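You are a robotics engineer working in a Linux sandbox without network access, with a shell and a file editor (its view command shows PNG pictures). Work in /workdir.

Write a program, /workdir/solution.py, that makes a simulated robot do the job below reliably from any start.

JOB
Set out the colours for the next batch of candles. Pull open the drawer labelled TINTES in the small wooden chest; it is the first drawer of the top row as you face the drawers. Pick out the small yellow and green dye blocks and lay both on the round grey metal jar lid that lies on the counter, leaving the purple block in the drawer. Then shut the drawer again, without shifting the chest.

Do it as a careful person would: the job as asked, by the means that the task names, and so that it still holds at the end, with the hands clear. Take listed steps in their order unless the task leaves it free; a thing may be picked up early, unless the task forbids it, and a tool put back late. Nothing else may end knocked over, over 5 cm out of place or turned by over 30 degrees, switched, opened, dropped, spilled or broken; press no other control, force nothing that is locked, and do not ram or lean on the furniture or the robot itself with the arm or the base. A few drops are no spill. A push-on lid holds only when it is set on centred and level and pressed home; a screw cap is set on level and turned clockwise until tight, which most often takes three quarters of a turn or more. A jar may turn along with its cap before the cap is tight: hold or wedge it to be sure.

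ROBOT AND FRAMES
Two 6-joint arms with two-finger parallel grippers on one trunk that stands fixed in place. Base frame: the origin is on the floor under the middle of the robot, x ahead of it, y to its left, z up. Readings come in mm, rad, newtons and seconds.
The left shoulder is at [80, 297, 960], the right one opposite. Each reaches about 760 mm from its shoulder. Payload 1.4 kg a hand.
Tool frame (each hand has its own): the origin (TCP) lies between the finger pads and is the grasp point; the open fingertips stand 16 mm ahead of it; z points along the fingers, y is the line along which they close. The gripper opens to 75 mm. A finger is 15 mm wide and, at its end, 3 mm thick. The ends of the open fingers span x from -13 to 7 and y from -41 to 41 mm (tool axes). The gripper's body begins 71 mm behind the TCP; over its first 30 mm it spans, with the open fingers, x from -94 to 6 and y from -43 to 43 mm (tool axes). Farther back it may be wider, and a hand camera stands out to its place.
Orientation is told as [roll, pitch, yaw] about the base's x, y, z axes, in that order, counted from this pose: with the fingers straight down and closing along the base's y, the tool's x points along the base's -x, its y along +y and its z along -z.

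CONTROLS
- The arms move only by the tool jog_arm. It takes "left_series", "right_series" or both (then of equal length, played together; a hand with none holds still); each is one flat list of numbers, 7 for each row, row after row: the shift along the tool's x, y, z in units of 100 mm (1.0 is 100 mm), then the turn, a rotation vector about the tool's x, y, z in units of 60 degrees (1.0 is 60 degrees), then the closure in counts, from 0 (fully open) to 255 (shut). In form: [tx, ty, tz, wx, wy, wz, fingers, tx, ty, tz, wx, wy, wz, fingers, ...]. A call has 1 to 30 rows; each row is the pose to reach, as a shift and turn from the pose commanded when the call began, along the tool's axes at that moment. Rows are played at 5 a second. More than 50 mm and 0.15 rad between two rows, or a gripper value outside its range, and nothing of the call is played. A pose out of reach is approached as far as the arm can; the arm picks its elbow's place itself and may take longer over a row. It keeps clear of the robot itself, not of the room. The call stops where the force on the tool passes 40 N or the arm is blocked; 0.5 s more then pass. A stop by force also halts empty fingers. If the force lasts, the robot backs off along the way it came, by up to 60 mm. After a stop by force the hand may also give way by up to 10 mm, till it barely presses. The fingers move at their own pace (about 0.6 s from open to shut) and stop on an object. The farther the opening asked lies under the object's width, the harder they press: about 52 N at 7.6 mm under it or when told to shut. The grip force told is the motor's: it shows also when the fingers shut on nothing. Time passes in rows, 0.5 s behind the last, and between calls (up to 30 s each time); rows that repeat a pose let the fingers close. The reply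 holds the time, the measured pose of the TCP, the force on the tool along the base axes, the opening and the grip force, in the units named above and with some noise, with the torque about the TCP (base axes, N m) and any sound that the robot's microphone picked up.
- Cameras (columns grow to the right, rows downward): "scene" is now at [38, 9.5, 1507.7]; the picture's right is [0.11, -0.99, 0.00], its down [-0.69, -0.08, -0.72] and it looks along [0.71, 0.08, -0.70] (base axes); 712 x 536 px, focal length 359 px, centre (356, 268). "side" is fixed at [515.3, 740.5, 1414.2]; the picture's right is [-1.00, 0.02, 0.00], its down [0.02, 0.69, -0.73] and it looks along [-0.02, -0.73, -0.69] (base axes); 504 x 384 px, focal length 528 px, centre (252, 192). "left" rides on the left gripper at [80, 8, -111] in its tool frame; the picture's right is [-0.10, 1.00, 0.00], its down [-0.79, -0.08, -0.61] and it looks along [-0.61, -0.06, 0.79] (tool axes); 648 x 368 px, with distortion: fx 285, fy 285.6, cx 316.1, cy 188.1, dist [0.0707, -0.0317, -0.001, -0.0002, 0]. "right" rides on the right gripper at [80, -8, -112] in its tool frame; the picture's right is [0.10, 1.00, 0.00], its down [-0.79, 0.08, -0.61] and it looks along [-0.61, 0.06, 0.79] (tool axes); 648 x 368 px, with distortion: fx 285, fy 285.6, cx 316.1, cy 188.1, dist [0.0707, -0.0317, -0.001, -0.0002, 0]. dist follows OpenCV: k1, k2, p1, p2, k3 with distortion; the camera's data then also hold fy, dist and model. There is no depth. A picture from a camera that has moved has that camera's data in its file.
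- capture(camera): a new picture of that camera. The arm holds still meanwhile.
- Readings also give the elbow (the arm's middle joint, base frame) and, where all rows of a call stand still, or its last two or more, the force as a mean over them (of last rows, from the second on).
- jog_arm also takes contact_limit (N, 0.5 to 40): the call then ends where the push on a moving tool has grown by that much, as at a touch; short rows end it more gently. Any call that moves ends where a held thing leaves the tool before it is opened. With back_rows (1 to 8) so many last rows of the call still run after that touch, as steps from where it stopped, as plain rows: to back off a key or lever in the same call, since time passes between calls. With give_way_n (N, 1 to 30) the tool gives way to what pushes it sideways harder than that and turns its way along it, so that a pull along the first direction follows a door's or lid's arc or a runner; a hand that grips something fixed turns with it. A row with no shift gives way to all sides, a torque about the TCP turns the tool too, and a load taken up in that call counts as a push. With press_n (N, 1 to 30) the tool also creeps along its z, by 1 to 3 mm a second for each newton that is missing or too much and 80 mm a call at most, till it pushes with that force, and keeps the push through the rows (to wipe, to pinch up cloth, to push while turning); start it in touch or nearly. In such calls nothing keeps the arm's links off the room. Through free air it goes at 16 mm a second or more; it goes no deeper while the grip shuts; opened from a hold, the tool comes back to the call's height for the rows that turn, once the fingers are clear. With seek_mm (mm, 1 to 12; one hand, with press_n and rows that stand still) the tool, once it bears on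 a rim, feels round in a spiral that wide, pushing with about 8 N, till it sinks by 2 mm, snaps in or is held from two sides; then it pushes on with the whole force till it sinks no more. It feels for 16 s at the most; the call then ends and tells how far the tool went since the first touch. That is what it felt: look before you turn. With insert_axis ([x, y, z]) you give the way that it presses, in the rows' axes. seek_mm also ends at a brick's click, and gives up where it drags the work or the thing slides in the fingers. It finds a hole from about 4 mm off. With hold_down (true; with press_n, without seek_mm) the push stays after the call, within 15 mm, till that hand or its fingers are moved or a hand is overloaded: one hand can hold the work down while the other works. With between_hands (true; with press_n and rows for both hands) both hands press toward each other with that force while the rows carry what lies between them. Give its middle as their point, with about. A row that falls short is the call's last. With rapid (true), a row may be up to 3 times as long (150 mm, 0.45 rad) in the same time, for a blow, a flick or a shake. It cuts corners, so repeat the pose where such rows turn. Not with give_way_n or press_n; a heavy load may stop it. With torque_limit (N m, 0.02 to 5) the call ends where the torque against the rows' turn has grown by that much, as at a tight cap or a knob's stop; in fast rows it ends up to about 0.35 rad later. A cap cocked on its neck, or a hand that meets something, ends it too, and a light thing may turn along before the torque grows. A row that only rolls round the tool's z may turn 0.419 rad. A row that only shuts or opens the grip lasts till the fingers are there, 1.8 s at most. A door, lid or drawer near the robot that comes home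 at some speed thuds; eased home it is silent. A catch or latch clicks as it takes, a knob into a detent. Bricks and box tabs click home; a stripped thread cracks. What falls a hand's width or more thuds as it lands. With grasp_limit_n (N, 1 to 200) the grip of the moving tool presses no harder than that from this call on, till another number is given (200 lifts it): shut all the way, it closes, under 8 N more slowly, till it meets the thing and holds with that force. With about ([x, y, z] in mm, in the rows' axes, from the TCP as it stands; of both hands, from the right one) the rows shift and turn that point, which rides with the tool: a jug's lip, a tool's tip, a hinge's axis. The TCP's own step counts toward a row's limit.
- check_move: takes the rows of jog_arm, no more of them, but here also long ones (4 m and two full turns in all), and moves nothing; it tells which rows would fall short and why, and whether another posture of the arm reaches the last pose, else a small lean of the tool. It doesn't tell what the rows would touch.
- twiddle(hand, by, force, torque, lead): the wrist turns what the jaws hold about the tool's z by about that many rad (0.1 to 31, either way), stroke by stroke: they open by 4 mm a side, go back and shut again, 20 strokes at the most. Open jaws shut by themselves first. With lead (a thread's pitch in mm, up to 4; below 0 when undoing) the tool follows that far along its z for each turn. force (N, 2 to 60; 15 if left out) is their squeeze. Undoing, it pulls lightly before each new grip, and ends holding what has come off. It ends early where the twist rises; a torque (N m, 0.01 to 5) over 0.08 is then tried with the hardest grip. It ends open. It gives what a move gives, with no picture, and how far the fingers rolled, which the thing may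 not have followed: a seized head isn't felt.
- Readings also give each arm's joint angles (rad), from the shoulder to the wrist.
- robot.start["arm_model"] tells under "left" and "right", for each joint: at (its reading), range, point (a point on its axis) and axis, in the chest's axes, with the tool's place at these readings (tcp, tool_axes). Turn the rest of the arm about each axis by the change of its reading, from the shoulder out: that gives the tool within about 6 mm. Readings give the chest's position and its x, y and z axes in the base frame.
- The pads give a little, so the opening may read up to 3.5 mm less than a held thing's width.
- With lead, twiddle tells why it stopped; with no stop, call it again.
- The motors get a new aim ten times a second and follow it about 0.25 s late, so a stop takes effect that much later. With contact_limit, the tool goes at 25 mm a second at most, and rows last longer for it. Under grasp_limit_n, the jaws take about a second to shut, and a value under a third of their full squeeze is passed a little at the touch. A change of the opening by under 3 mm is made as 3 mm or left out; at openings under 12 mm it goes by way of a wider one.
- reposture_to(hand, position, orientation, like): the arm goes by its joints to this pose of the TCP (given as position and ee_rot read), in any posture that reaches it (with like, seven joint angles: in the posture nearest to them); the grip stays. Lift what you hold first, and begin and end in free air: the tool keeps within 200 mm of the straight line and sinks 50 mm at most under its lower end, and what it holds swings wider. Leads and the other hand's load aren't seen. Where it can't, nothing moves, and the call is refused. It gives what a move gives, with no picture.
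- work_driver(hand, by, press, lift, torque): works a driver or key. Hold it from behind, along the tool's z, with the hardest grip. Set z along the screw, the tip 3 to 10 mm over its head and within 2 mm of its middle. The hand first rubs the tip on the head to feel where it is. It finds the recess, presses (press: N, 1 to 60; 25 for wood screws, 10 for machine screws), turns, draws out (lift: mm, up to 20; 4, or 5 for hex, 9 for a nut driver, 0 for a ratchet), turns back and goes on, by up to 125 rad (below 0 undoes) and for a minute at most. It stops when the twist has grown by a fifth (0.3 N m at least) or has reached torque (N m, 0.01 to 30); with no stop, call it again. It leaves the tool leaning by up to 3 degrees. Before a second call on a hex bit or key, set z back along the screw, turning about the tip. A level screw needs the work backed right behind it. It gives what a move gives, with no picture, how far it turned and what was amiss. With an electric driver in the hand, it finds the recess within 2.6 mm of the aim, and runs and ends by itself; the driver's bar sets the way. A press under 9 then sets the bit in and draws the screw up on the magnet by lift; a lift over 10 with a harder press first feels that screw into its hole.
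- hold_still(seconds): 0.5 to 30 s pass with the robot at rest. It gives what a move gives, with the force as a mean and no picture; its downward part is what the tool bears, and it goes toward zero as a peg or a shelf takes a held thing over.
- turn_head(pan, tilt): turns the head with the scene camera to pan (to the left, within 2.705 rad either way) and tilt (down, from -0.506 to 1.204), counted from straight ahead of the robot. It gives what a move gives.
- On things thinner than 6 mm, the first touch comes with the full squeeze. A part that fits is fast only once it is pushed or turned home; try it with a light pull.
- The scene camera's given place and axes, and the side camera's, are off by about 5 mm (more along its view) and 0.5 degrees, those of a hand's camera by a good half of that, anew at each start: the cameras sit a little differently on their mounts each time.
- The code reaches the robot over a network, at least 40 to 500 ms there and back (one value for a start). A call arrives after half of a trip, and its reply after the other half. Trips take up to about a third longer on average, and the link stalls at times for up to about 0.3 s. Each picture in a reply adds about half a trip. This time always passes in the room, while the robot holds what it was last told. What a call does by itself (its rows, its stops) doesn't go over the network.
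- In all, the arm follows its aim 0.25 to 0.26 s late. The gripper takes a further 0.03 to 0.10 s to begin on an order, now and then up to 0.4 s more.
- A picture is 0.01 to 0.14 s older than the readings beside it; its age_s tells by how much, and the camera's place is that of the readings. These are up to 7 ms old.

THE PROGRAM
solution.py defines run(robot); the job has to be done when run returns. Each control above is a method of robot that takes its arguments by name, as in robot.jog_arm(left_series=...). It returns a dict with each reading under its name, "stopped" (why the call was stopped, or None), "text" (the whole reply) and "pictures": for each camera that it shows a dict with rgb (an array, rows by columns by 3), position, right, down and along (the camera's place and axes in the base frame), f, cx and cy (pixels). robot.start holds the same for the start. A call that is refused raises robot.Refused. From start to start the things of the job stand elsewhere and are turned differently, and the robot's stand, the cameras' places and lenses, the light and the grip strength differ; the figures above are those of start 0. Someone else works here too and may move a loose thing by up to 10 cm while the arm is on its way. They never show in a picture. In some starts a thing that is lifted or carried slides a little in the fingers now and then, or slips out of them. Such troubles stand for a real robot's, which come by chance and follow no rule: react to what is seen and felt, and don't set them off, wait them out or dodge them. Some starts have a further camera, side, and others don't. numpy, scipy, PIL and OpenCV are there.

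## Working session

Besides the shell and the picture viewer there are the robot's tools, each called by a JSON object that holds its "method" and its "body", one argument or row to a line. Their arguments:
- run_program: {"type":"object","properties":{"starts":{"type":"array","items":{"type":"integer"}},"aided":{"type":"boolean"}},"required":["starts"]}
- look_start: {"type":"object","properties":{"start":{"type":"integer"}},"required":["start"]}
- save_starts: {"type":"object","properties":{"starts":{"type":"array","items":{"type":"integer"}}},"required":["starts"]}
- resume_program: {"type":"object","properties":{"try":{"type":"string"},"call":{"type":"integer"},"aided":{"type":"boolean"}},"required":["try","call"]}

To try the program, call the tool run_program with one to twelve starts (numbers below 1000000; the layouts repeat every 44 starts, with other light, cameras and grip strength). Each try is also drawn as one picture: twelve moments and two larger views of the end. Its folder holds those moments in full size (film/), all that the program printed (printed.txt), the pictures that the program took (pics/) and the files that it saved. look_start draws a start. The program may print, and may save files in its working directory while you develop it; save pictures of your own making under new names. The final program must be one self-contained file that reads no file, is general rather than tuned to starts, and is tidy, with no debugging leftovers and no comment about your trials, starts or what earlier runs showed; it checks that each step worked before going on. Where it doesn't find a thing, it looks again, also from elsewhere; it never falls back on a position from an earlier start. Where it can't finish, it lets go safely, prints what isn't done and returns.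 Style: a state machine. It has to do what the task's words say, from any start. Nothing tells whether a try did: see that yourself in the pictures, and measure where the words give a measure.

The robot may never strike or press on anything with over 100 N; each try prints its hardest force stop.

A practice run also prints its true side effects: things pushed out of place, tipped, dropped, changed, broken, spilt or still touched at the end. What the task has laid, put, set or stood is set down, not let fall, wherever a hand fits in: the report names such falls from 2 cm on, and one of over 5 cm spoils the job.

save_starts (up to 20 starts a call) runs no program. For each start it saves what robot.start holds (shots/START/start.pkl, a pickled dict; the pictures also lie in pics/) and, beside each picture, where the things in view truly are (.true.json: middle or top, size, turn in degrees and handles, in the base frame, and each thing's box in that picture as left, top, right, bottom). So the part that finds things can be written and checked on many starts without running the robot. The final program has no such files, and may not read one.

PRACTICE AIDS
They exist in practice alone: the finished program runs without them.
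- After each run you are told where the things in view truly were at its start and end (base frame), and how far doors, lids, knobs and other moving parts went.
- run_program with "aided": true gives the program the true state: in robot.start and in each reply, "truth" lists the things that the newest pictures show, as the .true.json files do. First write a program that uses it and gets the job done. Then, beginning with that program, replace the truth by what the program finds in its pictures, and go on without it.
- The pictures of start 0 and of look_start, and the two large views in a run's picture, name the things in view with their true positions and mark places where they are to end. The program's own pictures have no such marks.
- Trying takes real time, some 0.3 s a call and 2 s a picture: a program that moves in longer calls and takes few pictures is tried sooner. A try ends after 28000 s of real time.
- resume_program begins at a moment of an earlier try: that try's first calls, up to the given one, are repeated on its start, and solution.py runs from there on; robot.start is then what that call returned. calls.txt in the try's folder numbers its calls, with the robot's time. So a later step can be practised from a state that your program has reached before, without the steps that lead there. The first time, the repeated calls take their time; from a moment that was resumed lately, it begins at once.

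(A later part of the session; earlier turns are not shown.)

```bash
cd /workdir && cat src/i_job.py
```

```text
WANTED = ("green", "yellow")
OPEN, SHUT = 97.0, 1.0  # the drawer's travel ends at 100 mm
HEAD_POSES = [(0.0, 0.95), (0.3, 0.85), (-0.3, 0.85)]
KNOB_FORCE, BLOCK_FORCE = 15, 30
PATIENCE, MOST_STEPS = 15, 90


class State(Enum):
    FIND_THINGS = auto()
    OPEN_DRAWER = auto()
    FIND_BLOCK = auto()
    PICK_BLOCK = auto()
    FREE_BLOCK = auto()
    LAY_BLOCK = auto()
    FIND_LID = auto()
    SHUT_DRAWER = auto()
    CHECK_JOB = auto()
    RECOVER = auto()
    GIVE_UP = auto()
    END = auto()


class Job:
    """The state machine: each state is the method of its name, which checks its work and returns the next state."""

    def __init__(self, robot):
        self.link, self.room = Link(robot), Room()
        self.arms = [Arm(self.link, self.room, side) for side in ARM_BASE]
        self.arm, self.colour = self.arms[0], WANTED[0]
        self.laid, self.fallen, self.lost_at = set(), set(), {}
        self.setbacks, self.doubted, self.lid_stayed, self.broken_off = Counter(), False, False, None

    def run(self):
        state, steps = State.FIND_THINGS, 0
        while state is not State.END:
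            steps += 1
            if sum(self.setbacks.values()) > PATIENCE or steps > MOST_STEPS:
                state = State.GIVE_UP
            state = self.attempt(getattr(self, state.name.lower()))

    def attempt(self, step):
        """Runs a step. A setback, or a picture in which nothing can be fitted, leads to RECOVER."""
        try:
            return step()
        except (Setback, ValueError) as trouble:
            self.note(trouble, getattr(trouble, "weight", 1))
            return State.RECOVER

    def note(self, trouble, weight=1):
        print(f"Setback: {trouble}")
        self.setbacks[self.colour] += weight

    def next_state(self):
        if self.arm.held is not None:
            return State.LAY_BLOCK
        missing = [colour for colour in WANTED if colour not in self.laid]
        if not missing:
            return State.SHUT_DRAWER if self.room.opening > SHUT else State.CHECK_JOB
        self.colour = min(missing, key=lambda colour: self.setbacks[colour] // 4)
        block = self.room.blocks.get(self.colour)
        outside = block is not None and not self.room.in_drawer(block.pose.p)
        return State.FIND_BLOCK if outside or self.room.opening > OPEN - 6 else State.OPEN_DRAWER

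    # States

    def find_things(self):
        self.park()
        self.look_from_head()
        for arm in self.arms:
            if arm.view is None:
                try:
                    arm.look()
                except Setback:
                    continue
        return self.next_state()

    def open_drawer(self):
        self.slide_drawer(OPEN)
        return self.next_state()

    def find_block(self):
        room, colour = self.room, self.colour
        for view, near, within in self.views_of(colour):
            if np.linalg.norm(near - room.lid) < 60:
                room.see_lid(view, room.lid, 20)
            foot, score = room.spot_block(view, colour, near, within)
            found = score > 0.35 and room.see_block(view, colour, foot)
            if score > 0.35 and not found:
                view = self.survey(level_grid(foot + UP * BLOCK_HEIGHT, 12, 6))
                found = room.see_block(view, colour, room.spot_block(view, colour, foot, 30)[0])
            if found:
                break
        else:
            room.blocks.pop(colour, None)
            raise Setback(f"the {colour} block is nowhere to be seen", weight=3)
        block = room.blocks[colour]
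        if room.on_lid(block.pose.p) and colour not in self.fallen:
            self.laid.add(colour)
            return self.next_state()
        for other in ("green", "yellow", "purple"):
            if other != colour:
                foot, score = room.spot_block(view, other, block.pose.p, 70)
                if score > 0.5 and not room.see_block(view, other, foot) and other not in room.blocks:
                    room.blocks[other] = Solid(Pose(foot + UP * BLOCK_HEIGHT / 2, np.eye(3)), FLAT)
        return State.PICK_BLOCK

    def pick_block(self):
        room, colour = self.room, self.colour
        plan = plan_pick(self.arms, room, colour)
        if room.in_drawer(room.blocks[colour].pose.p) and room.opening < OPEN - (3 if plan is None else 6):
            return State.OPEN_DRAWER
        self.fallen.discard(colour)
        if plan is None:
            return State.FREE_BLOCK
        arm, goal = plan.arm, self.approach_block(plan)
        if goal is None:
            return State.FIND_BLOCK
        arm.touch_down(goal)
        block = room.blocks[colour]
        arm.take_squarely(block.size[np.abs(goal.R[:, 1] @ block.pose.R).argmax()], plan.gap, BLOCK_FORCE)
        room.opening_spread = 2.0
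        if not 5 < arm.gap() < BLOCK_WIDTH + 1.5:
            arm.grip(plan.gap)
            self.back_out()
            self.note(f"the fingers missed the {colour} block")
            return State.FIND_BLOCK
        arm.held = held_as(room.blocks.pop(colour), arm.pose())
        self.back_out()
        self.check_hold()
        return State.LAY_BLOCK

    def free_block(self):
        room, colour = self.room, self.colour
        if room.on_lid(room.blocks[colour].pose.p):
            return State.FIND_BLOCK
        plan, stroke = plan_drag(self.arms, room, colour)
        goal = self.approach_block(plan)
        if goal is not None:
            stroke = stroke.shifted(goal.p - stroke.p[0] - 3 * TOUCH * UP)
            plan.arm.follow(stroke[0], GENTLE)
            plan.arm.follow(stroke[1:], GENTLE)
            block = room.blocks[colour]
            block.pose = block.pose.shifted((stroke.p[-1] - stroke.p[0]) * [0.5, 0.5, 0])
            self.back_out()
        return State.FIND_THINGS

    def lay_block(self):
        room, arm = self.room, self.arm
        plan, planned = plan_laying(arm, room, lid_spots(room)), room.lid

        def track(view):
            expected = room.shown_in(view)(planned + LID_RADIUS * circle(16)).mean() > 0.6 and not self.lid_stayed
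            return room.lid - planned if room.see_lid(view, planned, 26) or not expected else None

        by_other = min(lid_placings(other, room)[1].min(initial=np.inf) for other in self.arms)
        if plan is None or plan.cost > by_other + HAND_OVER + 2.5:
            self.lay_on_counter()
        elif not self.set_down(plan, track):
            return State.FIND_LID
        self.lid_stayed = False
        return self.next_state()

    def find_lid(self):
        room, before = self.room, self.room.lid
        if not room.see_lid(self.arm.look(), before, 130):
            if not room.see_lid(self.survey(before + 110 * circle(8)), before, 130):
                self.park()
                self.look_from_head()
        self.lid_stayed = np.linalg.norm(room.lid - before) < 6
        return self.next_state()

    def shut_drawer(self):
        self.slide_drawer(0.0)
        return self.next_state()

    def check_job(self):
        room = self.room
        self.park()
        view = self.look_from_head()
        unseen = {colour for colour in WANTED if room.spot_block(view, colour, room.lid, LID_RADIUS - 5)[1] < 0.3}
        if unseen and not self.doubted:
            self.laid, self.doubted = self.laid - unseen, True
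            return self.next_state()
        if room.opening > SHUT + 2:
            return State.SHUT_DRAWER
        print("Done: the yellow and the green block lie on the lid, and the drawer is shut.")
        return State.END

    def recover(self):
        arm, room = self.arm, self.room
        if arm.held is not None and arm.gap() < 5:
            arm.held, self.lost_at[self.colour] = None, arm.pose().p
            self.fallen.add(self.colour)
        if arm.held is None and arm.fingers == 255:
            arm.grip(max(arm.gap(), BLOCK_WIDTH) + LET_GO)
        if room.chest is not None:
            self.back_out()
        self.park()
        for arm in self.arms:
            arm.rest()
        return State.FIND_THINGS

    def give_up(self):
        def empty_hand():
            if self.arm.held is not None:
                self.lay_on_counter()

        def shut_drawer():
            if self.arm.held is None and self.room.opening > SHUT + 2:
                self.slide_drawer(0.0)

        for step in (self.recover, empty_hand, shut_drawer, self.recover):
            self.attempt(step)
        left = [f"the {colour} block is not on the lid" for colour in WANTED if colour not in self.laid]
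        left += ["the drawer is not shut"] * int(self.room.opening > SHUT + 2)
        print("Not done:", "; ".join(left) or "the last check")
        return State.END

    # Looking

    def look_from_head(self):
        """Finds the chest and the lid with the scene camera, turning the head until both are seen."""
        missing = "chest"
        for pan, tilt in HEAD_POSES:
            self.link.call("turn_head", pan=pan, tilt=tilt)
            view = self.link.picture("scene")
            if self.room.see_chest(view):
                missing = "lid"
                if self.room.see_lid(view):
                    return view
        raise Setback(f"the scene camera does not find the {missing}")

    def survey(self, points):
        arm, tool = plan_view([self.arm] if self.arm.held else self.arms, self.room, points.reshape(-1, 3))
        self.travel(arm, tool)
        return arm.look()

    def views_of(self, colour):
        """Views in which the block may show, the likeliest first, each with where to search it."""
        room = self.room
        if colour in room.blocks:
            block = room.blocks[colour]
            if room.on_lid(block.pose.p) and np.linalg.norm(self.arm.pose().p - room.lid) < 110:
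                yield self.arm.look(), block.pose.p, 25
            yield self.survey(level_grid(block.foot() + UP * BLOCK_HEIGHT, 20, 8)), block.pose.p, 70
        if colour not in self.lost_at or room.in_drawer(np.r_[self.lost_at[colour][:2], room.drawer().p[2] + 1]):
            yield from self.views_of_drawer()
        self.park()
        view, tried = self.look_from_head(), []
        places = [self.lost_at[colour]] if colour in self.lost_at else []
        places += [room.lid, room.chest.outward([-50, DRAWER_Y, 0])]
        for place in 2 * places:
            foot, score = room.spot_block(view, colour, place, 180, tried)
            tried.append(foot)
            if score > 0.2 and (foot[2] > COUNTER_Z or room.bare_margin(foot + 40 * circle(8)).max() > 10):
                yield self.survey(level_grid(foot + UP * BLOCK_HEIGHT, 20, 8)), foot, 70
        yield from self.views_of_drawer()
        for place in places + [room.chest.outward([75, 215, 0])]:
            yield self.survey(level_grid(np.r_[place[:2], COUNTER_Z + BLOCK_HEIGHT], 60, 20)), place, 160

    def views_of_drawer(self):
        room = self.room
        unseen = room.drawer().outward(level_grid([60, 0, BLOCK_HEIGHT], [44, 32], 8).reshape(-1, 3))
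        for _ in range(3):
            if len(unseen) > 3 and room.opening > 50:
                view = self.survey(unseen)
                yield view, room.drawer().outward([60, 0, 0]), 75
                unseen = unseen[~room.shown_in(view)(unseen)]

    # Moving

    def travel(self, arm, goal):
        """Takes one arm through free air, after the other has made room."""
        other = self.arms[arm is self.arms[0]]
        if goal is not PARK[arm.side]:
            self.park([other])
        self.arm = arm if other.held is None else other
        in_the_way = Solid(other.pose().shifted([20, 0, 110]), [230, 130, 260])
        arm.glide(route(arm, goal, self.room.solids() + [in_the_way]), SWIFT)

    def park(self, arms=None):
        for arm in arms or sorted(self.arms, key=lambda arm: arm is not self.arm):
            if np.linalg.norm(arm.pose().p - PARK[arm.side].p) > 30:
                self.travel(arm, PARK[arm.side])

    def approach(self, plan, track, last_stops):
        """Goes in along the plan's way by stops (step, tolerance), looking and correcting at each. `track` tells from
        a view how far the goal has moved, or None. Returns the goal, or None with the hand back in free air."""
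        arm, way, shift = plan.arm, plan.way, np.zeros(3)
        if arm.held is None:
            arm.grip(plan.gap)
        self.travel(arm, way[-1])
        here = len(way.p) - 1
        for stop, tolerance in [(here, 8.0)] + [(8, 5.0)] * (here > 12) + last_stops:
            if stop < here:
                arm.follow(way[stop:here][::-1].shifted(shift), STEADY if stop > 2 else GENTLE)
            here = stop
            for _ in range(3):
                arm.settle(way[stop].shifted(shift), tolerance / 2)
                shift = track(arm.look())
                if shift is None or np.linalg.norm(shift) > 14 or not arm.reaches(way.shifted(shift), -0.05).all():
                    return self.back_out()
                if arm.miss(way[stop].shifted(shift)) < tolerance:
                    break
            if arm.miss(way[stop].shifted(shift)) > tolerance + 3:
                raise Setback(f"the {arm.side} hand does not get where it should")
        return way[0].shifted(shift)

    def approach_block(self, plan):
        """Approaches the block, following it in the pictures unless it was found anew where they had lost it."""
        room, colour = self.room, self.colour
        planned = room.blocks[colour].pose.p
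        stayed = self.broken_off is not None and np.linalg.norm(planned - self.broken_off) < 4

        def track(view):
            return room.blocks[colour].pose.p - planned if stayed or room.follow_block(view, colour) else None

        goal = self.approach(plan, track, [(3, 2.0), (1, 2.0)])
        self.broken_off = planned if goal is None else None
        return goal

    def back_out(self):
        """Brings the hand out into free air, unless it is there already."""
        arm, room = self.arm, self.room
        solids = room.solids() + list(room.blocks.values())
        if arm.clearance(arm.pose(), arm.gap(), solids, arm.held) < CLEAR - 4:
            way = way_out(arm, arm.pose(), arm.gap(), solids, arm.held)
            if way is None:
                arm.glide(arm.joints() + np.radians([0, -8, 0, 0, 0, 0]), STEADY)
            else:
                arm.follow(way[1:], STEADY)

    def slide_drawer(self, opening):
        """Takes the knob, slides the drawer to this opening by stages that are checked in pictures, and lets go."""
        room, inward = self.room, self.room.chest.R[:, 0]
        plan, planned = plan_knob(self.arms, room, opening), room.opening
        if plan is None:
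            raise Setback("no hand can reach the knob")
        arm = plan.arm
        if self.approach(plan, lambda view: inward * (planned - room.opening), [(3, 2.0), (0, 2.0)]) is None:
            return
        arm.grip(0, KNOB_FORCE)
        if not 11 < arm.gap() < 21:
            raise Setback("the fingers missed the knob")
        rail, drag = arm.pose(), 0.0
        goal, tolerance = (opening, 2.0) if opening else (-0.4, SHUT)
        for _ in range(6):
            left = goal - room.opening
            if abs(left) < tolerance or opening and left < 0:
                break
            far, before = abs(left) > 14, arm.pose().p
            stroke = np.sign(left) * ((min(abs(left) - 8, 48) if far else abs(left)) + drag)
            rail = rail.shifted(inward * ((before - rail.p) @ inward))
            arm.follow(rail.shifted(-np.linspace(0, stroke, 6)[1:, None] * inward), STEADY if far else GENTLE / 2)
            gone = (before - arm.pose().p) @ inward
            drag = np.clip(abs(stroke) - abs(gone), 0, 7)
            room.slide_drawer(room.opening + gone, 2.0)
            arm.look()
            if arm.gap() < 11:
                raise Setback("the drawer did not follow the hand")
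        arm.grip(KNOB_GAP)
        self.back_out()
        arm.look()

    def check_hold(self):
        if self.arm.gap() < 5:
            raise Setback(f"the {self.colour} block has slipped out of the fingers")

    def lay_on_counter(self):
        """Lays the held block where either arm can take it."""
        for spot in hand_over_spots(self.arms, self.room):
            plan = plan_laying(self.arm, self.room, spot[None])
            if plan is not None and self.set_down(plan, lambda view: np.zeros(3)):
                return
        raise Setback(f"there is no place for the {self.colour} block")

    def set_down(self, plan, track):
        """Brings the held block down as planned and lets go of it; tells whether it got there."""
        arm, room = self.arm, self.room
        goal = self.approach(plan, track, [(3, 4.0)])
        if goal is None:
            return False
        arm.touch_down(goal)
        self.check_hold()
        pose = arm.pose() @ arm.held.pose
        arm.grip(plan.gap)
        arm.held, self.lost_at[self.colour], level = None, pose.p, COUNTER_Z
        if room.on_lid(pose.p):
            self.laid, level = set(), room.lid[2]
        room.blocks[self.colour] = Solid(Pose(np.r_[pose.p[:2], level + BLOCK_HEIGHT / 2],
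                                              turn(UP * np.arctan2(pose.R[1, 0], pose.R[0, 0]))), FLAT)
        self.back_out()
        return True


def run(robot):
    Job(robot).run()
```

```bash
cd /workdir && cat src/g_arm.py && cat src/z_debug.py
```

```text
class Setback(Exception):
    """A step did not go as planned; the weight tells how much of the patience for the job that uses up."""

    def __init__(self, reason, weight=1):
        super().__init__(reason)
        self.weight = weight


class Link:
    """The robot, with the newest of each of its readings."""

    def __init__(self, robot):
        self.robot, self.readings = robot, dict(robot.start)

    def call(self, control, **arguments):
        try:
            reply = getattr(self.robot, control)(**arguments)
        except self.robot.Refused as refusal:
            raise Setback(f"{control} was refused: {refusal}") from None
        self.readings.update(reply)
        return reply

    def picture(self, camera):
        return View(self.call("capture", camera=camera)["pictures"][camera])


def hand_spheres():
    """Spheres that cover the shut hand: x, y, z, radius, and the side to which each goes as the hand opens."""
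    depth, back, thick = FINGER_PROFILE[::-1].T
    spheres = []
    for k, z in enumerate(np.r_[np.arange(16, -55, -2.5), -60, -66]):
        edge, outer = np.interp(z, depth, back), np.interp(z, depth, thick)
        section = [(FINGER_FRONT, outer), (edge, outer)] + [(edge / 2, outer)] * (k % 3 == 0)
        section += [(FINGER_FRONT, 0), (edge, 0)] * (k < 6 or k % 4 == 0)
        spheres += [(x, side * y, z, 0, side) for x, y in section for side in (-1, 1)]
    spheres += [(x, y, -85, 17, 0) for x in (-79, -56, -32, -9) for y in (-29, 0, 29)]
    spheres += [(-44, 0, z, radius, 0) for z, radius in ((-120, 36), (-166, 42))]
    spheres += [(20, 0, -125, 12, 0), (45, 0, -125, 12, 0), (80, 0, -111, 28, 0)]
    return np.array(spheres, float)


HAND = hand_spheres()
# Spheres that cover the forearm's end and the wrist's motors: the link, the middle from its end, the radius.
WRIST = [(2, (-70, 0, 0), 42), (2, (0, 0, 0), 46), (3, (-40, 0, 35), 42), (3, (0, 0, 62), 42)]
FULL_GAP = 75.0
# How far each joint comes to rest short of its command, going up and going down.
JOINT_LAG = np.radians([[0.22, 0.54, 0.43, 0.22, 0.36, 0.17], [-0.22, -0.82, -0.43, -0.35, -0.34, -0.17]])
PARK = {"left": Pose([300, 380, 1000], FINGERS_DOWN), "right": Pose([290, -440, 1000], FINGERS_DOWN)}
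SWIFT, STEADY, GENTLE = 30.0, 10.0, 4.0  # mm a row
TOUCH = 2.5  # mm past a surface: the soft arm then just rests its fingertips on it


def hand_points(tools, gap):
    opened = np.asarray(gap)[..., None, None] / 2 * HAND[:, 4:] * tools.R[..., None, :, 1]
    return tools.outward(HAND[:, :3]) + opened


class Arm:
    """One arm. Its readings are off, so a Kalman filter learns from each picture of the chest what has to be added
    to the six joint angles and to the base. Poses given to it and told by it are true ones."""

    def __init__(self, link, room, side):
        self.link, self.room, self.side, self.base = link, room, side, ARM_BASE[side]
        self.command = self.read()
        self.mount = Mount(self.command.inverse() @ View(link.readings["pictures"][side]).pose)
        self.errors = np.zeros(9)
        self.cover = np.diag(np.r_[np.radians([1.5, 2, 2, 2, 2, 2]), 8, 8, 3] ** 2)
        self.last_seen = self.joints()
        self.fingers, self.held, self.view = 0, None, None

    def read(self):
        angles = self.link.readings[self.side + "_ee_rot"]
        return Pose(self.link.readings[self.side + "_position"],
                    Rotation.from_euler("xyz", angles).as_matrix() @ FINGERS_DOWN)

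    def gap(self):
        return float(self.link.readings[self.side + "_finger_gap"])

    def joints(self):
        return joints_for(self.base, self.read())

    def pose_at(self, joints, errors=None):
        errors = self.errors if errors is None else errors
        return tool_at(self.base, joints + errors[..., :6]).shifted(errors[..., 6:])

    def pose(self):
        return self.pose_at(self.joints())

    def joints_to(self, tools):
        return joints_for(self.base + self.errors[6:], tools) - self.errors[:6]

    def margin(self, joints):
        """How far the nearest joint is from an end, be it as read or as it truly stands."""
        return np.minimum(joint_margin(joints), joint_margin(joints + self.errors[:6]))

    def reaches(self, tools, margin=0.0):
        """Whether the joints can take the tool there, with the camera clear of the robot's own table."""
        joints = self.joints_to(tools)
        beyond = (tool_at(self.base, joints) @ self.mount.nominal).p - ROBOT_TABLE.corners()[-1]
        return (self.margin(joints) >= margin) & ((beyond[..., 0] > 39 + 200 * margin) | (beyond[..., 2] > 29))

    def clearance(self, tools, gap, solids, held=None):
        """The room round the hand and the wrist at these poses, and round a held block (in the tool's frame)."""
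        links = link_ends(self.base, joints_for(self.base, tools))
        wrist = np.concatenate([links[link].outward([middle]) for link, middle, _ in WRIST], -2)
        parts = [(hand_points(tools, gap), HAND[:, 3]), (wrist, [radius for *_, radius in WRIST])]
        parts += [] if held is None else [(tools.outward(held.corners()), 0)]
        return np.min([clearance(points, radii, solids) for points, radii in parts], 0)

    def play(self, tools, **options):
        """Sends tool poses, as the robot reads them, as the rows of one call."""
        local = self.command.inverse() @ tools
        rows = np.c_[local.p / 100, turn_between(np.eye(3), local.R) / np.radians(60), [self.fingers] * len(local.p)]
        reply = self.link.call("jog_arm", **{self.side + "_series": rows.ravel().tolist()}, **options)
        self.command = tools[-1]
        short = [f"{key}: {reply[key]}" for key in reply if "out of reach" in key]
        if reply["stopped"] or short:
            self.command = self.read()
            raise Setback(f"the {self.side} arm stopped: {reply['stopped'] or short[0]}")

    def rest(self):
        """Commands the pose at which the hand stands, since a stop of either arm changes the commands of both."""
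        here = self.read()
        position, orientation, like = ([float(value) for value in self.link.readings[f"{self.side}_{name}"]]
                                       for name in ("position", "ee_rot", "joint angles"))
        self.link.call("reposture_to", hand=self.side, position=position, orientation=orientation, like=like)
        self.command = here

    def glide(self, corners, pace):
        """Follows a line through these joint angles, eased in and out, each joint led by what friction holds back."""
        start = self.joints()
        corners = np.vstack([start, corners])
        line = along(corners, np.arange(len(corners)), np.linspace(0, len(corners) - 1, 6 * len(corners)))
        tools = tool_at(self.base, line)
        steps = np.linalg.norm(tools[:-1].way_to(tools[1:]).reshape(-1, 2, 3), axis=-1) * [1, 300]
        length = np.r_[0, np.cumsum(steps.max(1) + 1e-6)]
        share = np.linspace(0, 1, int(1.5 * length[-1] / pace) + 4)[1:]
        rows = along(line, length, length[-1] * share ** 2 * (3 - 2 * share))
        lead, leads = joints_for(self.base, self.command) - start, []
        for k, step in enumerate(np.diff(rows, axis=0, prepend=[start])):
            ahead = (np.sign(step) * (rows[k:] - rows[k] + step)).max(0)
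            lead = np.where(ahead > np.radians(0.05), np.where(step > 0, *JOINT_LAG), lead)
            leads.append(lead)
        for part in np.array_split(rows + leads, -(-len(rows) // 24)):
            self.play(tool_at(self.base, part))
            behind = self.command.way_to(self.read())
            if np.linalg.norm(behind[:3]) > 32:
                self.play(self.command.nudged(np.linspace(0, 1, 9)[1:, None] * behind))
                raise Setback(f"something holds the {self.side} arm back")

    def miss(self, tool):
        """How far the hand is from this pose; the arm cannot set its height as finely as the rest."""
        return np.linalg.norm((tool.p - self.pose().p) * [1, 1, 0.6])

    def settle(self, tool, tolerance):
        """Corrects the joints that fell short of this pose or ran over."""
        goal = self.joints_to(tool)
        for _ in range(3):
            if self.miss(tool) < tolerance:
                break
            share = np.clip((goal - self.joints()) / np.radians(0.1), -1, 1)
            self.play(tool_at(self.base, goal + np.abs(share) * np.where(share > 0, *JOINT_LAG))[None])

    def follow(self, tools, pace):
        """Glides through true poses."""
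        joints = self.joints_to(tools).reshape(-1, 6)
        if joint_margin(joints).min() < -0.02 and joints[:, 2].min() < 0.1:
            raise Setback(f"the {self.side} arm cannot reach so far")
        self.glide(joints, pace)

    def touch_down(self, tool):
        """Lowers the hand till it rests on the surface under this pose."""
        self.follow(tool.shifted(-TOUCH * UP), GENTLE)
        self.settle(tool.shifted(-TOUCH * UP), 4.0)

    def grip(self, gap, force=200):
        self.fingers = int(round(255 * np.clip(1 - gap / FULL_GAP, 0, 1)))
        self.play(self.command.shifted(np.zeros((6 if gap == 0 else 3, 3))), grasp_limit_n=force)

    def take_squarely(self, width, widest, force):
        """Grips a thing, and lets it settle for a new grip while the opening tells that it sits askew."""
        self.grip(0, force)
        for _ in range(3):
            if self.gap() > width - 0.3:
                self.grip(min(self.gap() + 6, widest))
                self.grip(0, force)

    def look(self):
        """Takes a picture with the hand's camera and learns from the chest in it; the view gets its true pose."""
        view = self.link.picture(self.side)
        joints = joints_for(self.base, view.pose @ self.mount.nominal.inverse())
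        if self.held is None:
            self.mount.learn(view, self.gap())
        mask_own_hand(view, self.mount.pose, self.gap())
        self.view, view.pose = copy(view), self.pose_at(joints) @ self.mount.pose
        mask_table(view)
        moved, self.last_seen = np.abs(joints - self.last_seen), joints
        drift = 0.012 * moved + np.minimum(moved, np.radians(0.4)) * [0.7, 0.15, 0.15, 0.2, 0.4, 0.4]
        self.cover += np.diag(np.r_[drift + 1e-4, np.full(3, 0.1 + 0.7 * moved.max())] ** 2)
        self.learn(view, joints)
        view.pose = self.pose_at(joints) @ self.mount.pose
        return view

    def learn(self, view, joints):
        """The filter's update, which is left out if too little of the chest shows."""
        room = self.room

        def camera(errors):
            return room.chest.inverse() @ self.pose_at(joints, errors) @ self.mount.pose

        steps = np.diag([1e-4] * 6 + [0.01] * 3)
        slopes, cover = np.zeros((7, 10)), np.zeros((10, 10))
        slopes[:6, :9] = camera(self.errors).way_to(camera(self.errors + steps)).T / steps.diagonal()
        slopes[6, 9], cover[:9, :9], cover[9, 9] = 1, self.cover, room.opening_spread ** 2
        spread = slopes @ cover @ slopes.T + np.diag([0.4] * 3 + [0.002] * 3 + [0.1]) ** 2
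        matches = []
        for doubt, search in ((1.5, False), (1.5, True), (4.0, True)):
            matches.append(Match(view, camera(self.errors), room.opening, doubt ** 2 * spread, search))
            match = max(matches, key=lambda m: m.found.sum() - 0.3 * m.change @ np.linalg.solve(spread, m.change))
            if match.share > (0.7 if search else 0.9):
                break
        if match.share < 0.6 or match.count < 25:
            if match.count > 100 * match.share and match.share < 0.45:
                raise Setback("the chest is not where it was seen")
            return
        riding = match.line.rides & view.sees(match.line.uv)
        if riding.sum() > 40 and match.found[riding].mean() < 0.2:
            raise Setback("the drawer is not where it was seen")
        told, change = match.told / 3, np.zeros(10)
        cover = np.linalg.inv(np.linalg.inv(cover) + slopes.T @ told @ slopes)
        for _ in range(3):
            left = np.r_[camera(self.errors + change[:9]).way_to(match.pose), match.opening - room.opening - change[9]]
            change = cover @ slopes.T @ (told @ (left + slopes @ change) + match.pull / 3)
        self.errors, self.cover = self.errors + change[:9], cover[:9, :9]
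        room.slide_drawer(room.opening + change[9], np.hypot(np.sqrt(cover[9, 9]), 0.2))


# ---- development only ----
import pickle, traceback, time as _time
np.set_printoptions(precision=1, suppress=True, linewidth=220)
_LOG, _EV, _SUM = [], [], []
def _say(*a): _EV.append(' '.join(str(x) for x in a))
def _ang(T):
    y, r, p = Rotation.from_matrix(T.R @ FINGERS_DOWN).as_euler('ZXY', degrees=True); return '(%.0f %.0f %.0f)' % (y, p, r)
def _wrap(cls, name, after=None, before=None):
    f = getattr(cls, name)
    def g(self, *a, **k):
        b = before(self, *a, **k) if before else None
        r = f(self, *a, **k)
        if after: after(self, r, b, *a, **k)
        return r
    setattr(cls, name, g)
_N = [0]; _M = []; _PRIOR = {}
def _call(self, r, b, control, **k):
    _N[0] += 1
    if control == 'jog_arm':
        side = 'left' if 'left_series' in k else 'right'
        _say('      call', _N[0], 't', r['t'], side[0], len(k[side + '_series']) // 7, 'rows F', np.array(r[side + '_force']), 'gap', r[side + '_finger_gap'], r['stopped'] or '', [(x, r[x]) for x in r if 'sound' in x or 'hear' in x] or '')
_wrap(Link, 'call', _call)
_wrap(Match, '__init__', lambda self, r, b, *a, **k: _M.append(self))
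def _keep(view, name, room, extra=None):
    _LOG.append(dict(n=_N[0], name=name, rgb=view.rgb.astype(np.uint8), free=view.free > 0.5, pose=(view.pose.p, view.pose.R), f=view.f, centre=view.centre, dist=view.dist,
                     chest=room.chest and (room.chest.p, room.chest.R), opening=room.opening, lid=room.lid,
                     blocks={c: (b.pose.p, b.pose.R, b.size) for c, b in room.blocks.items()}, extra=extra))
def _look(self):
    b = self.pose(); err = ''
    try: return _look0(self)
    except Setback as e: err = 'FAILED'; raise
    finally:
        v = _PRIOR['view']; m = max(_M[_PRIOR['first']:], key=lambda m: m.found.sum()); d = b.way_to(self.pose()); ri = m.line.rides & v.sees(m.line.uv)
        _say('   look', _N[0], self.side[0], self.room.chest.inward(self.pose().p), _ang(self.pose()), 'n', m.count, '%.2f' % m.share, 'ride %d/%d' % (m.found[ri].sum(), ri.sum()), 'corr', d[:3], '%.1f deg' % np.degrees(np.linalg.norm(d[3:])), 'op %.1f' % self.room.opening, err or ('' if m.share >= 0.6 and m.count >= 25 else 'UNSURE'))
        _keep(v, self.side, self.room, dict(uv=m.line.uv, found=m.found, sign=m.line.sign, joints=self.joints(), errors=self.errors.copy(), told=m.told, cam=(m.pose.p, m.pose.R), mount=(self.mount.pose.p, self.mount.pose.R), gap=self.gap(), count=m.count, share=m.share, prior={k: x for k, x in _PRIOR.items() if k != 'view'}, side=self.side, held=self.held is not None))
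_look0, Arm.look = Arm.look, _look
_wrap(Arm, 'learn', None, lambda self, v, j: _PRIOR.update(view=v, errors=self.errors.copy(), cover=self.cover.copy(), opening=self.room.opening, spread=self.room.opening_spread, joints=j, first=len(_M)))
def _play(self, tools, **k):
    if len(tools.p) > 3 and self.room.chest is not None and 'grasp_limit_n' not in k:
        T = self.pose_at(joints_for(self.base, tools)); c = self.clearance(T, self.gap(), self.room.solids(), self.held)
        _say('      rows', self.side[0], 'clear', np.round(c[::max(1, len(c) // 10)]).astype(int), 'min %.1f at' % c.min(), self.room.chest.inward(T.p[c.argmin()]))
_wrap(Arm, 'play', None, _play)
_wrap(Arm, 'follow', lambda self, r, b, tools, pace: _say('    follow', 'miss', self.pose().p - tools.p.reshape(-1, 3)[-1], 'calls', _N[0] - b), lambda self, *a: _N[0])
_wrap(Arm, 'settle', lambda self, r, b, tool, t: _N[0] > b and _say('    settle', 'miss', self.pose().p - tool.p, 'calls', _N[0] - b), lambda self, *a: _N[0])
_wrap(Arm, 'rest', lambda self, r, b: _say('    rest', self.side, 'old command off', b[0].way_to(b[1])[:3], 'moved', b[1].way_to(self.read())[:3], self.link.readings['text'][:200].replace(chr(10), ' ')), lambda self: (self.command, self.read()))
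_wrap(Arm, 'grip', lambda self, r, b, *a: _say('    grip', a, '->', self.gap()))
def _chest(self, r, b, v):
    m = max(_M[b:], key=lambda m: m.count); _say('   scene', r, m.count, '%.2f' % m.share, self.chest and self.chest.outward(KNOB), 'op %.1f' % m.opening); _keep(v, 'scene', self, dict(uv=m.line.uv, found=m.found, sign=m.line.sign))
_wrap(Room, 'see_chest', _chest, lambda self, v: len(_M))
def _fn(name, fmt):
    f = globals()[name]
    def g(*a, **k):
        r = f(*a, **k); _say(fmt(r, *a)); return r
    globals()[name] = g
_L = []
def _tap(name):
    f = globals()[name]
    def g(*a): r = f(*a); _L.append(r); return r
    globals()[name] = g
_tap('search_lid'); _tap('fit_lid')
def _lid(self, r, b, *a):
    s, f = max(zip(_L[b::2], _L[b + 1::2]), key=lambda x: x[0][1] + x[1][1]); _say('     lid', r, f[0], '%.2f %.2f' % (s[1], f[1]))
_wrap(Room, 'see_lid', _lid, lambda *a: len(_L))
_fn('fit_block', lambda r, v, c, *a: '     fit_block %s %s yaw %.0f h %d fill %.2f' % (c, r[0].p, np.degrees(np.arctan2(r[0].R[1, 0], r[0].R[0, 0])), r[1][2], r[2]) if r[0] else '     fit_block none')
for _n in ('plan_knob', 'plan_pick', 'plan_laying'):
    _fn(_n, lambda p, *a, _n=_n: '  %s %s' % (_n, p and '%s c%.1f %s %s g%.0f n%d' % (p.arm.side, p.cost, p.way[0].p, _ang(p.way[0]), p.gap, len(p.way.p))))
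_fn('plan_drag', lambda r, *a: '  plan_drag %s c%.1f %s %s stroke %s' % (r[0].arm.side, r[0].cost, r[0].way[0].p, _ang(r[0].way[0]), (r[1].p[-1] - r[1].p[0], _ang(r[1][-1]))))
_wrap(Room, 'spot_block', lambda self, r, b, v, c, *a: _say('     spot', c, r[0], '%.2f' % r[1]))
def _state(name):
    def before(self):
        _say('==', name, self.colour, 'call', _N[0], 't', self.link.readings['t']); _SUM.append('DRAG' if name == 'free_block' else ''.join(w[0] for w in name.split('_')).upper())
    _wrap(Job, name, None, before)
for _s in State:
    if _s is not State.END: _state(_s.name.lower())
_print = print
def print(*a): _say('!!', *a); _print(*a)
_link0 = Link.__init__
def _link(self, robot):
    _link0(self, robot)
    if 'left' not in self.readings.get('pictures', {}) or 'right' not in self.readings['pictures']:
        pics = {}; self.cmd = {}
        for side in ARM_BASE:
            q = dict(self.readings); r = robot.reposture_to(hand=side, position=list(q[side + '_position']), orientation=list(q[side + '_ee_rot'])); self.readings.update(r)
            self.cmd[side] = Pose(q[side + '_position'], Rotation.from_euler("xyz", q[side + '_ee_rot']).as_matrix() @ FINGERS_DOWN)
        for side in ARM_BASE:
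            r = robot.capture(camera=side); pics.update(r['pictures']); self.readings.update(r)
        self.readings['pictures'] = pics
Link.__init__ = _link
def _arm(self, r, b, link, room, side):
    if hasattr(link, 'cmd'): self.command = link.cmd[side]
_wrap(Arm, '__init__', _arm)
_run = run
def run(robot):
    t = _time.process_time()
    try: _run(robot)
    except Exception: print(traceback.format_exc()[-900:])
    finally:
        open('events.txt', 'w').write('\n'.join(_EV) + '\n'); pickle.dump(_LOG, open('views.pkl', 'wb'))
        _print(' '.join(_SUM), '| calls', _N[0], 'pics', len(_LOG), 'cpu %.0f' % (_time.process_time() - t))
```

```bash
cd /workdir && sed -n 1,115p src/h_plan.py && ls runs/043_start3056/pics | grep png | tr '\n' ' '
```

```text
CLEAR = 24.0  # mm round the hand on its way from one place to another
WAY_STEP = 5.0
LEAST_ROOM = 1.5  # mm round the hand where it takes or lays a block
KNOB_GAP, DRAG_GAP, LET_GO = 40.0, 0.5, 9.0
HAND_OVER = 3.0  # the cost of laying a block on the counter for the other arm
Plan = namedtuple("Plan", "cost arm way gap")


def strain(arm, tools):
    """The cost of postures near the arm's full length or a joint's end; infinite beyond them."""
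    joints = arm.joints_to(tools)
    cost = 8 * np.maximum(0.55 - joints[..., 2], 0) + 10 * np.maximum(0.15 - arm.margin(joints), 0)
    return np.where(arm.reaches(tools, 0.02), cost, np.inf)


def way_out(arm, tool, gap, solids, held=None):
    """The clearest line of poses from a tight place out into free air, or None."""
    steps = np.arange(0, 181, WAY_STEP)
    slant, upright, lean, side = combinations(np.radians([0, 15, 30, 45, 60, 90]), [0, 15, 35], [0, 0.003], range(4))
    backs = [arm.base - tool.p, np.cross(UP, tool.R[:, 1]), -tool.R[:, 2], -arm.room.chest.R[:, 0]]
    back = unit(np.array(backs) * [1, 1, 0])[side.astype(int)]
    later = np.maximum(steps - upright[:, None], 0)[..., None]
    onward = np.cos(slant)[:, None] * UP + np.sin(slant)[:, None] * back
    ways = tool.nudged(np.concatenate([steps[:, None] * UP + later * (onward - UP)[:, None],
                                       later * (lean[:, None] * np.cross(UP, back))[:, None]], -1))
    room = arm.clearance(ways, gap, solids, held)
    beyond = np.cumsum((room >= CLEAR) & (steps >= 50), 1)
    used = beyond - ((room >= CLEAR) & (steps >= 50)) == 0
    cost = np.where(used, np.exp(-room / 3) + 0.02, 0).sum(1) + 0.3 * slant + 50 * lean + 5 * (beyond[:, -1] == 0)
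    joints = arm.joints_to(ways)
    cost += np.where(used, np.where(arm.reaches(ways), 2 * np.maximum(0.5 - joints[..., 2], 0), np.inf), 0).max(1)
    cost[np.where(used, room, 60).min(1) < min(room[0, 0], 3) - 1.5] = np.inf
    best = cost.argmin()
    return ways[best][used[best]] if np.isfinite(cost[best]) else None


def first_with_way(options, solids):
    """Of (cost, arm, tool, gap), the cheapest to which a way leads."""
    for cost, arm, tool, gap in sorted(options, key=lambda option: option[0])[:12]:
        way = way_out(arm, tool, gap, solids) if np.isfinite(cost) else None
        if way is not None:
            return Plan(cost, arm, way, gap)
    return None


def route(arm, goal, solids):
    """Joint angles that lead to the goal: straight if that is clear, else by way of raised poses."""
    def raised(tool, height):
        tools = tool.shifted(height * UP + np.arange(0, 201, 10)[:, None] * unit((arm.base - tool.p) * [1, 1, 0]))
        joints = arm.joints_to(tools)
        return joints[np.minimum(arm.margin(joints), 0).argmax()].clip(JOINT_LOW, JOINT_HIGH)

    start, options = arm.pose(), []
    for first, last in combinations([0, 40, 90, 160], [0, 40, 90, 160]).T:
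        corners = np.array([arm.joints(), raised(start, first), raised(goal, last), arm.joints_to(goal)])
        tools = arm.pose_at(along(corners, range(4), np.r_[0:1:6j, 1:2:30j, 2:3:6j]))
        room = arm.clearance(tools, arm.gap(), solids, arm.held)
        gone = np.r_[0, np.cumsum(np.linalg.norm(np.diff(tools.p, axis=0), axis=1))]
        wanted = np.minimum(np.minimum(room[0] + 0.15 * gone, room[-1] + 0.15 * (gone[-1] - gone)), CLEAR + 10)
        options.append((gone[-1] + 40 * (wanted - room).max() + 100 * np.maximum(-room.min(), 0), corners[1:]))
    return min(options, key=lambda option: option[0])[1]


def plan_view(arms, room, targets):
    """An arm and a pose from which its camera sees as many of the points as it can, and some of the chest."""
    bearing, height, reach = combinations(np.radians(range(0, 360, 30)), np.radians([42, 55, 68, 82]), [190, 230, 290])
    eyes = targets.mean(0) + reach[:, None] * np.c_[np.cos(height) * np.cos(bearing),
                                                    np.cos(height) * np.sin(bearing), np.sin(height)]
    marks = room.chest.outward([(x, y, z) for x, z in ((-4, 60), (-4, 137), (0, 162), (100, 162))
                                for y in (-60, 50, 165)] + [(-4 - room.opening, DRAWER_Y + y, 150) for y in (-48, 48)])
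    points = np.vstack([targets[::1 + len(targets) // 60], marks])
    open_to_eye = np.array([~room.hidden(eye, points - 0.01 * (points - eye)) for eye in eyes])
    yaw, pitch, roll = combinations(range(-120, 121, 20), range(-45, 31, 15), range(-45, 46, 15))
    options = []
    for arm in arms:
        cameras = Pose(eyes, (hand_axes(yaw, pitch, roll) @ arm.mount.pose.R)[:, None])
        tools = cameras @ arm.mount.pose.inverse()
        cost = strain(arm, tools) + 0.004 * reach + 0.01 * np.abs(roll)[:, None] - 0.8 * np.sin(height)
        i, j = np.nonzero(np.isfinite(cost))
        if not len(i):
            continue
        uv = arm.view.project((points - eyes[j, None]) @ cameras.R[i, j], Pose(np.zeros(3), np.eye(3)))
        seen = arm.view.sees(uv) & (np.abs(uv / arm.view.centre - 1) < 0.9).all(-1) & open_to_eye[j]
        cost = cost[i, j] + 10 * (1 - seen[:, :-len(marks)].mean(1)) - 0.35 * seen[:, -len(marks):].sum(1).clip(0, 7)
        cost += 0.3 * np.abs(arm.joints_to(tools[i, j]) - arm.joints()).max(-1)
        cost += 4 * room.low_over_clutter(tools.p[i, j], 150)
        best = np.argsort(cost)[:1500]
        tools, cost = tools[i[best], j[best]], cost[best]
        cost += np.maximum(CLEAR + 6 - arm.clearance(tools, arm.gap(), room.solids()), 0)
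        options.append((cost.min(), arm, tools[cost.argmin()]))
    if not options:
        raise Setback("no hand's camera can be brought to look there")
    return min(options, key=lambda option: option[0])[1:]


def plan_knob(arms, room, opening):
    """How to take the knob so that the same hold can slide the drawer to this opening."""
    yaw, pitch, shallow = combinations([-8, 0, 8], range(-70, -24, 5), [0, 1])
    axes = room.chest.R @ hand_axes(yaw, pitch)
    on_pad = [-1, 0, 9] + shallow[:, None] * [-2.5, 0, 2]
    tools = Pose(room.chest.outward(KNOB - [room.opening, 0, 0]) - (axes @ on_pad[..., None])[..., 0], axes)
    stroke = np.linspace(0, room.opening - opening, 4)[:, None, None] * room.chest.R[:, 0]
    options = []
    for arm in arms:
        cost = 6 * np.exp(-arm.clearance(tools, KNOB_GAP, room.solids(knob=False)[1:]) / 2)
        cost += 0.2 * np.abs(yaw) + ((pitch + 45) / 15) ** 2 + shallow + strain(arm, tools.shifted(stroke)).max(0)
        options += [(cost[k], arm, tools[k], KNOB_GAP) for k in range(len(cost))]
    return first_with_way(options, room.solids())


def lowest_tip(axes, gap):
    return hand_points(Pose(np.zeros(3), axes), gap)[..., :40, 2].min(-1)

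000_left.png 000_right.png 000_scene.png 000_side.png 005_scene.png 006_left.png 008_right.png 012_right.png 014_right.png 016_right.png 020_right.png 024_right.png 026_right.png 029_right.png 033_right.png 036_right.png 043_left.png 046_left.png 052_left.png 056_left.png 059_left.png 066_left.png 068_left.png 073_left.png 079_right.png 086_left.png 088_left.png 093_left.png 098_left.png 109_scene.png 111_right.png 116_right.png 118_right.png 123_right.png 125_right.png 136_scene.png 138_right.png 144_left.png 147_left.png 152_left.png 155_left.png 165_scene.png 167_right.png 173_left.png 175_left.png 181_left.png 184_left.png 193_scene.png 195_right.png 201_left.png 203_left.png 206_left.png 209_left.png 216_left.png 218_left.png 222_left.png 223_left.png 228_left.png 231_left.png 233_left.png 236_left.png 239_left.png 241_left.png 244_left.png 248_scene.png 
```

```bash
cd /workdir && cat > t72.py <<'EOF'
import sys,glob,cv2,numpy as np
r=sys.argv[1]; ims=[]
for n in sys.argv[2:]:
    f=glob.glob('%s/pics/%03d_*.png'%(r,int(n)))[0]
    im=cv2.imread(f); im=(255*(im/255)**0.7).astype(np.uint8)
    im=cv2.resize(im,(432,245),interpolation=cv2.INTER_AREA); cv2.putText(im,f.split('/')[-1],(3,12),0,0.45,(0,255,255),1); ims.append(im)
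while len(ims)%3: ims.append(ims[0]*0)
cv2.imwrite('/tmp/o.png',np.vstack([np.hstack(ims[i:i+3]) for i in range(0,len(ims),3)]))
EOF
python3 t72.py runs/043_start3056 43 111 125 138 155 167 184 195 209 216 231 241
```

```text
(no output)
```

View /tmp/o.png

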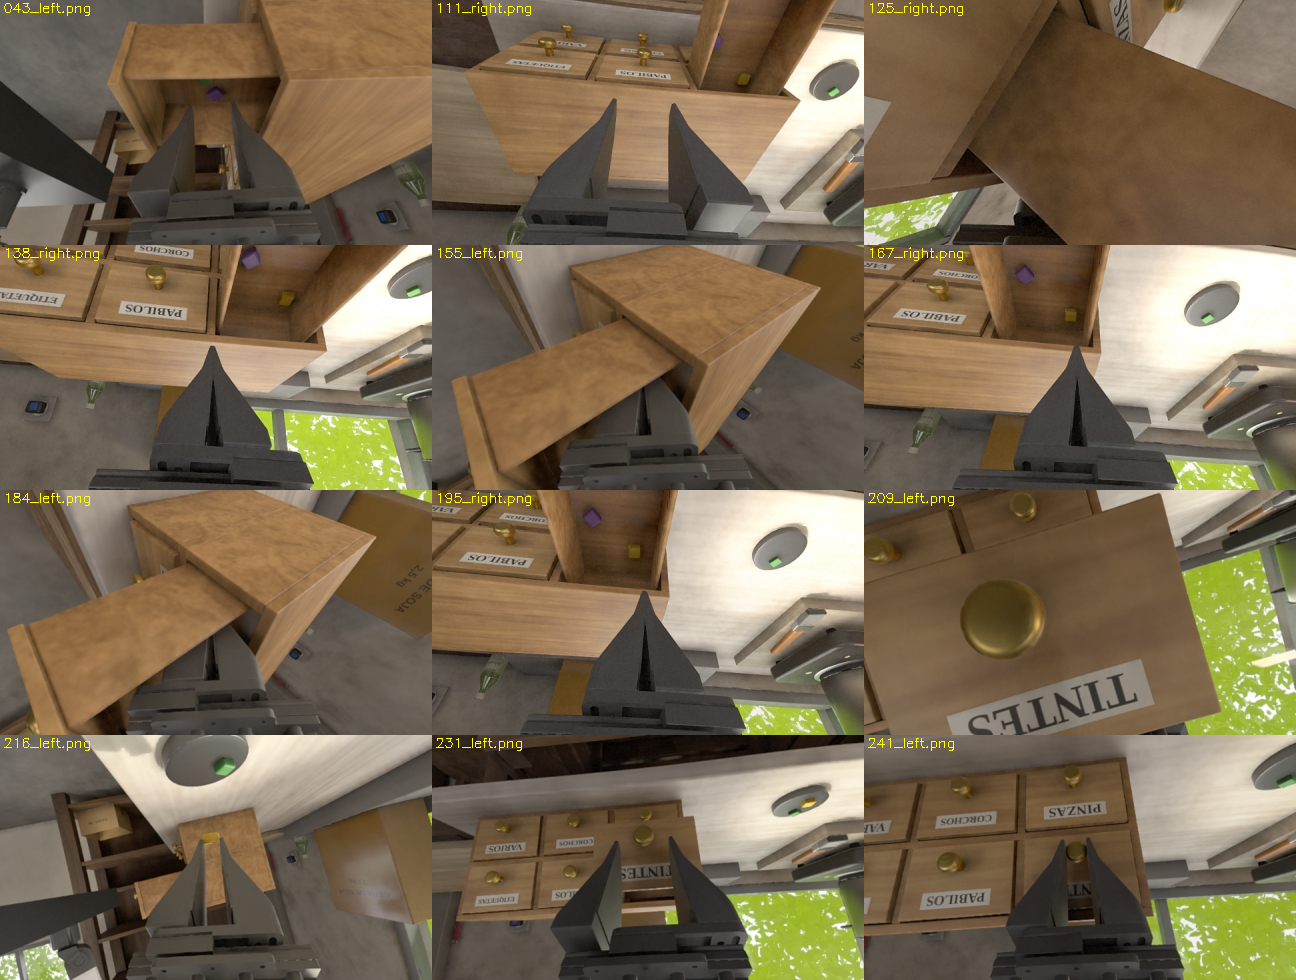

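```bash
cd /workdir && for r in runs/042_* runs/043_*; do echo "$r heads=$(grep -c turn_head $r/calls.txt) calls=$(wc -l < $r/calls.txt) setbacks=$(grep -c Setback $r/printed.txt) same_file=$(cmp -s $r/solution.py solution.py && echo yes || echo no) | $(tail -1 $r/printed.txt | cut -c1-5)"; done; ls runs/043_start3054/pics | grep png | tr '\n' ' '; echo; ls runs/043_start3063/pics | grep png | tr '\n' ' '; echo; grep -n "open(\|pickle\|truth\|import " solution.py
```

```text
runs/042_start3041 heads=2 calls=142 setbacks=0 same_file=yes | Done:
runs/042_start3042 heads=2 calls=113 setbacks=0 same_file=yes | Done:
runs/042_start3043 heads=2 calls=123 setbacks=0 same_file=yes | Done:
runs/042_start3044 heads=2 calls=126 setbacks=0 same_file=yes | Done:
runs/042_start3045 heads=2 calls=115 setbacks=0 same_file=yes | Done:
runs/042_start3046 heads=3 calls=130 setbacks=0 same_file=yes | Done:
runs/042_start3047 heads=2 calls=165 setbacks=0 same_file=yes | Done:
runs/042_start3048 heads=2 calls=111 setbacks=0 same_file=yes | Done:
runs/042_start3049 heads=2 calls=118 setbacks=0 same_file=yes | Done:
runs/042_start3050 heads=2 calls=112 setbacks=0 same_file=yes | Done:
runs/042_start3051 heads=2 calls=147 setbacks=0 same_file=yes | Done:
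runs/042_start3052 heads=2 calls=106 setbacks=0 same_file=yes | Done:
runs/043_start3053 heads=2 calls=129 setbacks=0 same_file=yes | Done:
runs/043_start3054 heads=2 calls=161 setbacks=0 same_file=yes | Done:
runs/043_start3055 heads=2 calls=115 setbacks=0 same_file=yes | Done:
runs/043_start3056 heads=6 calls=209 setbacks=0 same_file=yes | Done:
runs/043_start3057 heads=2 calls=100 setbacks=0 same_file=yes | Done:
runs/043_start3058 heads=2 calls=102 setbacks=0 same_file=yes | Done:
runs/043_start3059 heads=2 calls=113 setbacks=0 same_file=yes | Done:
runs/043_start3060 heads=2 calls=112 setbacks=0 same_file=yes | Done:
runs/043_start3061 heads=2 calls=112 setbacks=0 same_file=yes | Done:
runs/043_start3062 heads=2 calls=120 setbacks=0 same_file=yes | Done:
runs/043_start3063 heads=2 calls=194 setbacks=0 same_file=yes | Done:
runs/043_start3064 heads=2 calls=123 setbacks=0 same_file=yes | Done:
000_left.png 000_right.png 000_scene.png 000_side.png 005_scene.png 006_left.png 008_right.png 013_left.png 016_left.png 018_left.png 020_left.png 026_left.png 030_left.png 033_left.png 035_left.png 039_left.png 043_left.png 049_left.png 055_left.png 061_left.png 069_left.png 073_left.png 078_left.png 083_right.png 087_right.png 090_right.png 092_right.png 095_right.png 103_right.png 107_right.png 118_left.png 121_left.png 125_left.png 129_left.png 135_left.png 137_left.png 143_left.png 144_left.png 149_left.png 151_left.png 153_left.png 156_left.png 159_left.png 161_left.png 164_left.png 167_left.png 173_left.png 177_left.png 182_left.png 186_left.png 189_left.png 193_scene.png 
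000_left.png 000_right.png 000_scene.png 000_side.png 005_scene.png 006_left.png 008_right.png 013_right.png 015_right.png 020_right.png 023_right.png 026_right.png 030_right.png 032_right.png 035_right.png 038_right.png 043_right.png 050_right.png 056_right.png 060_right.png 065_right.png 072_right.png 074_right.png 085_left.png 091_left.png 095_left.png 101_left.png 105_left.png 113_left.png 116_left.png 118_left.png 123_left.png 129_right.png 133_right.png 138_right.png 143_right.png 145_right.png 152_right.png 154_right.png 163_left.png 168_left.png 172_left.png 178_left.png 185_left.png 187_left.png 189_left.png 193_left.png 194_left.png 201_right.png 206_right.png 208_right.png 212_right.png 215_right.png 217_right.png 219_right.png 221_right.png 225_right.png 229_scene.png 
7:from collections import Counter, namedtuple
8:from copy import copy
9:from enum import Enum, auto
11:import cv2
12:import numpy as np
13:from scipy.spatial.transform import Rotation
```

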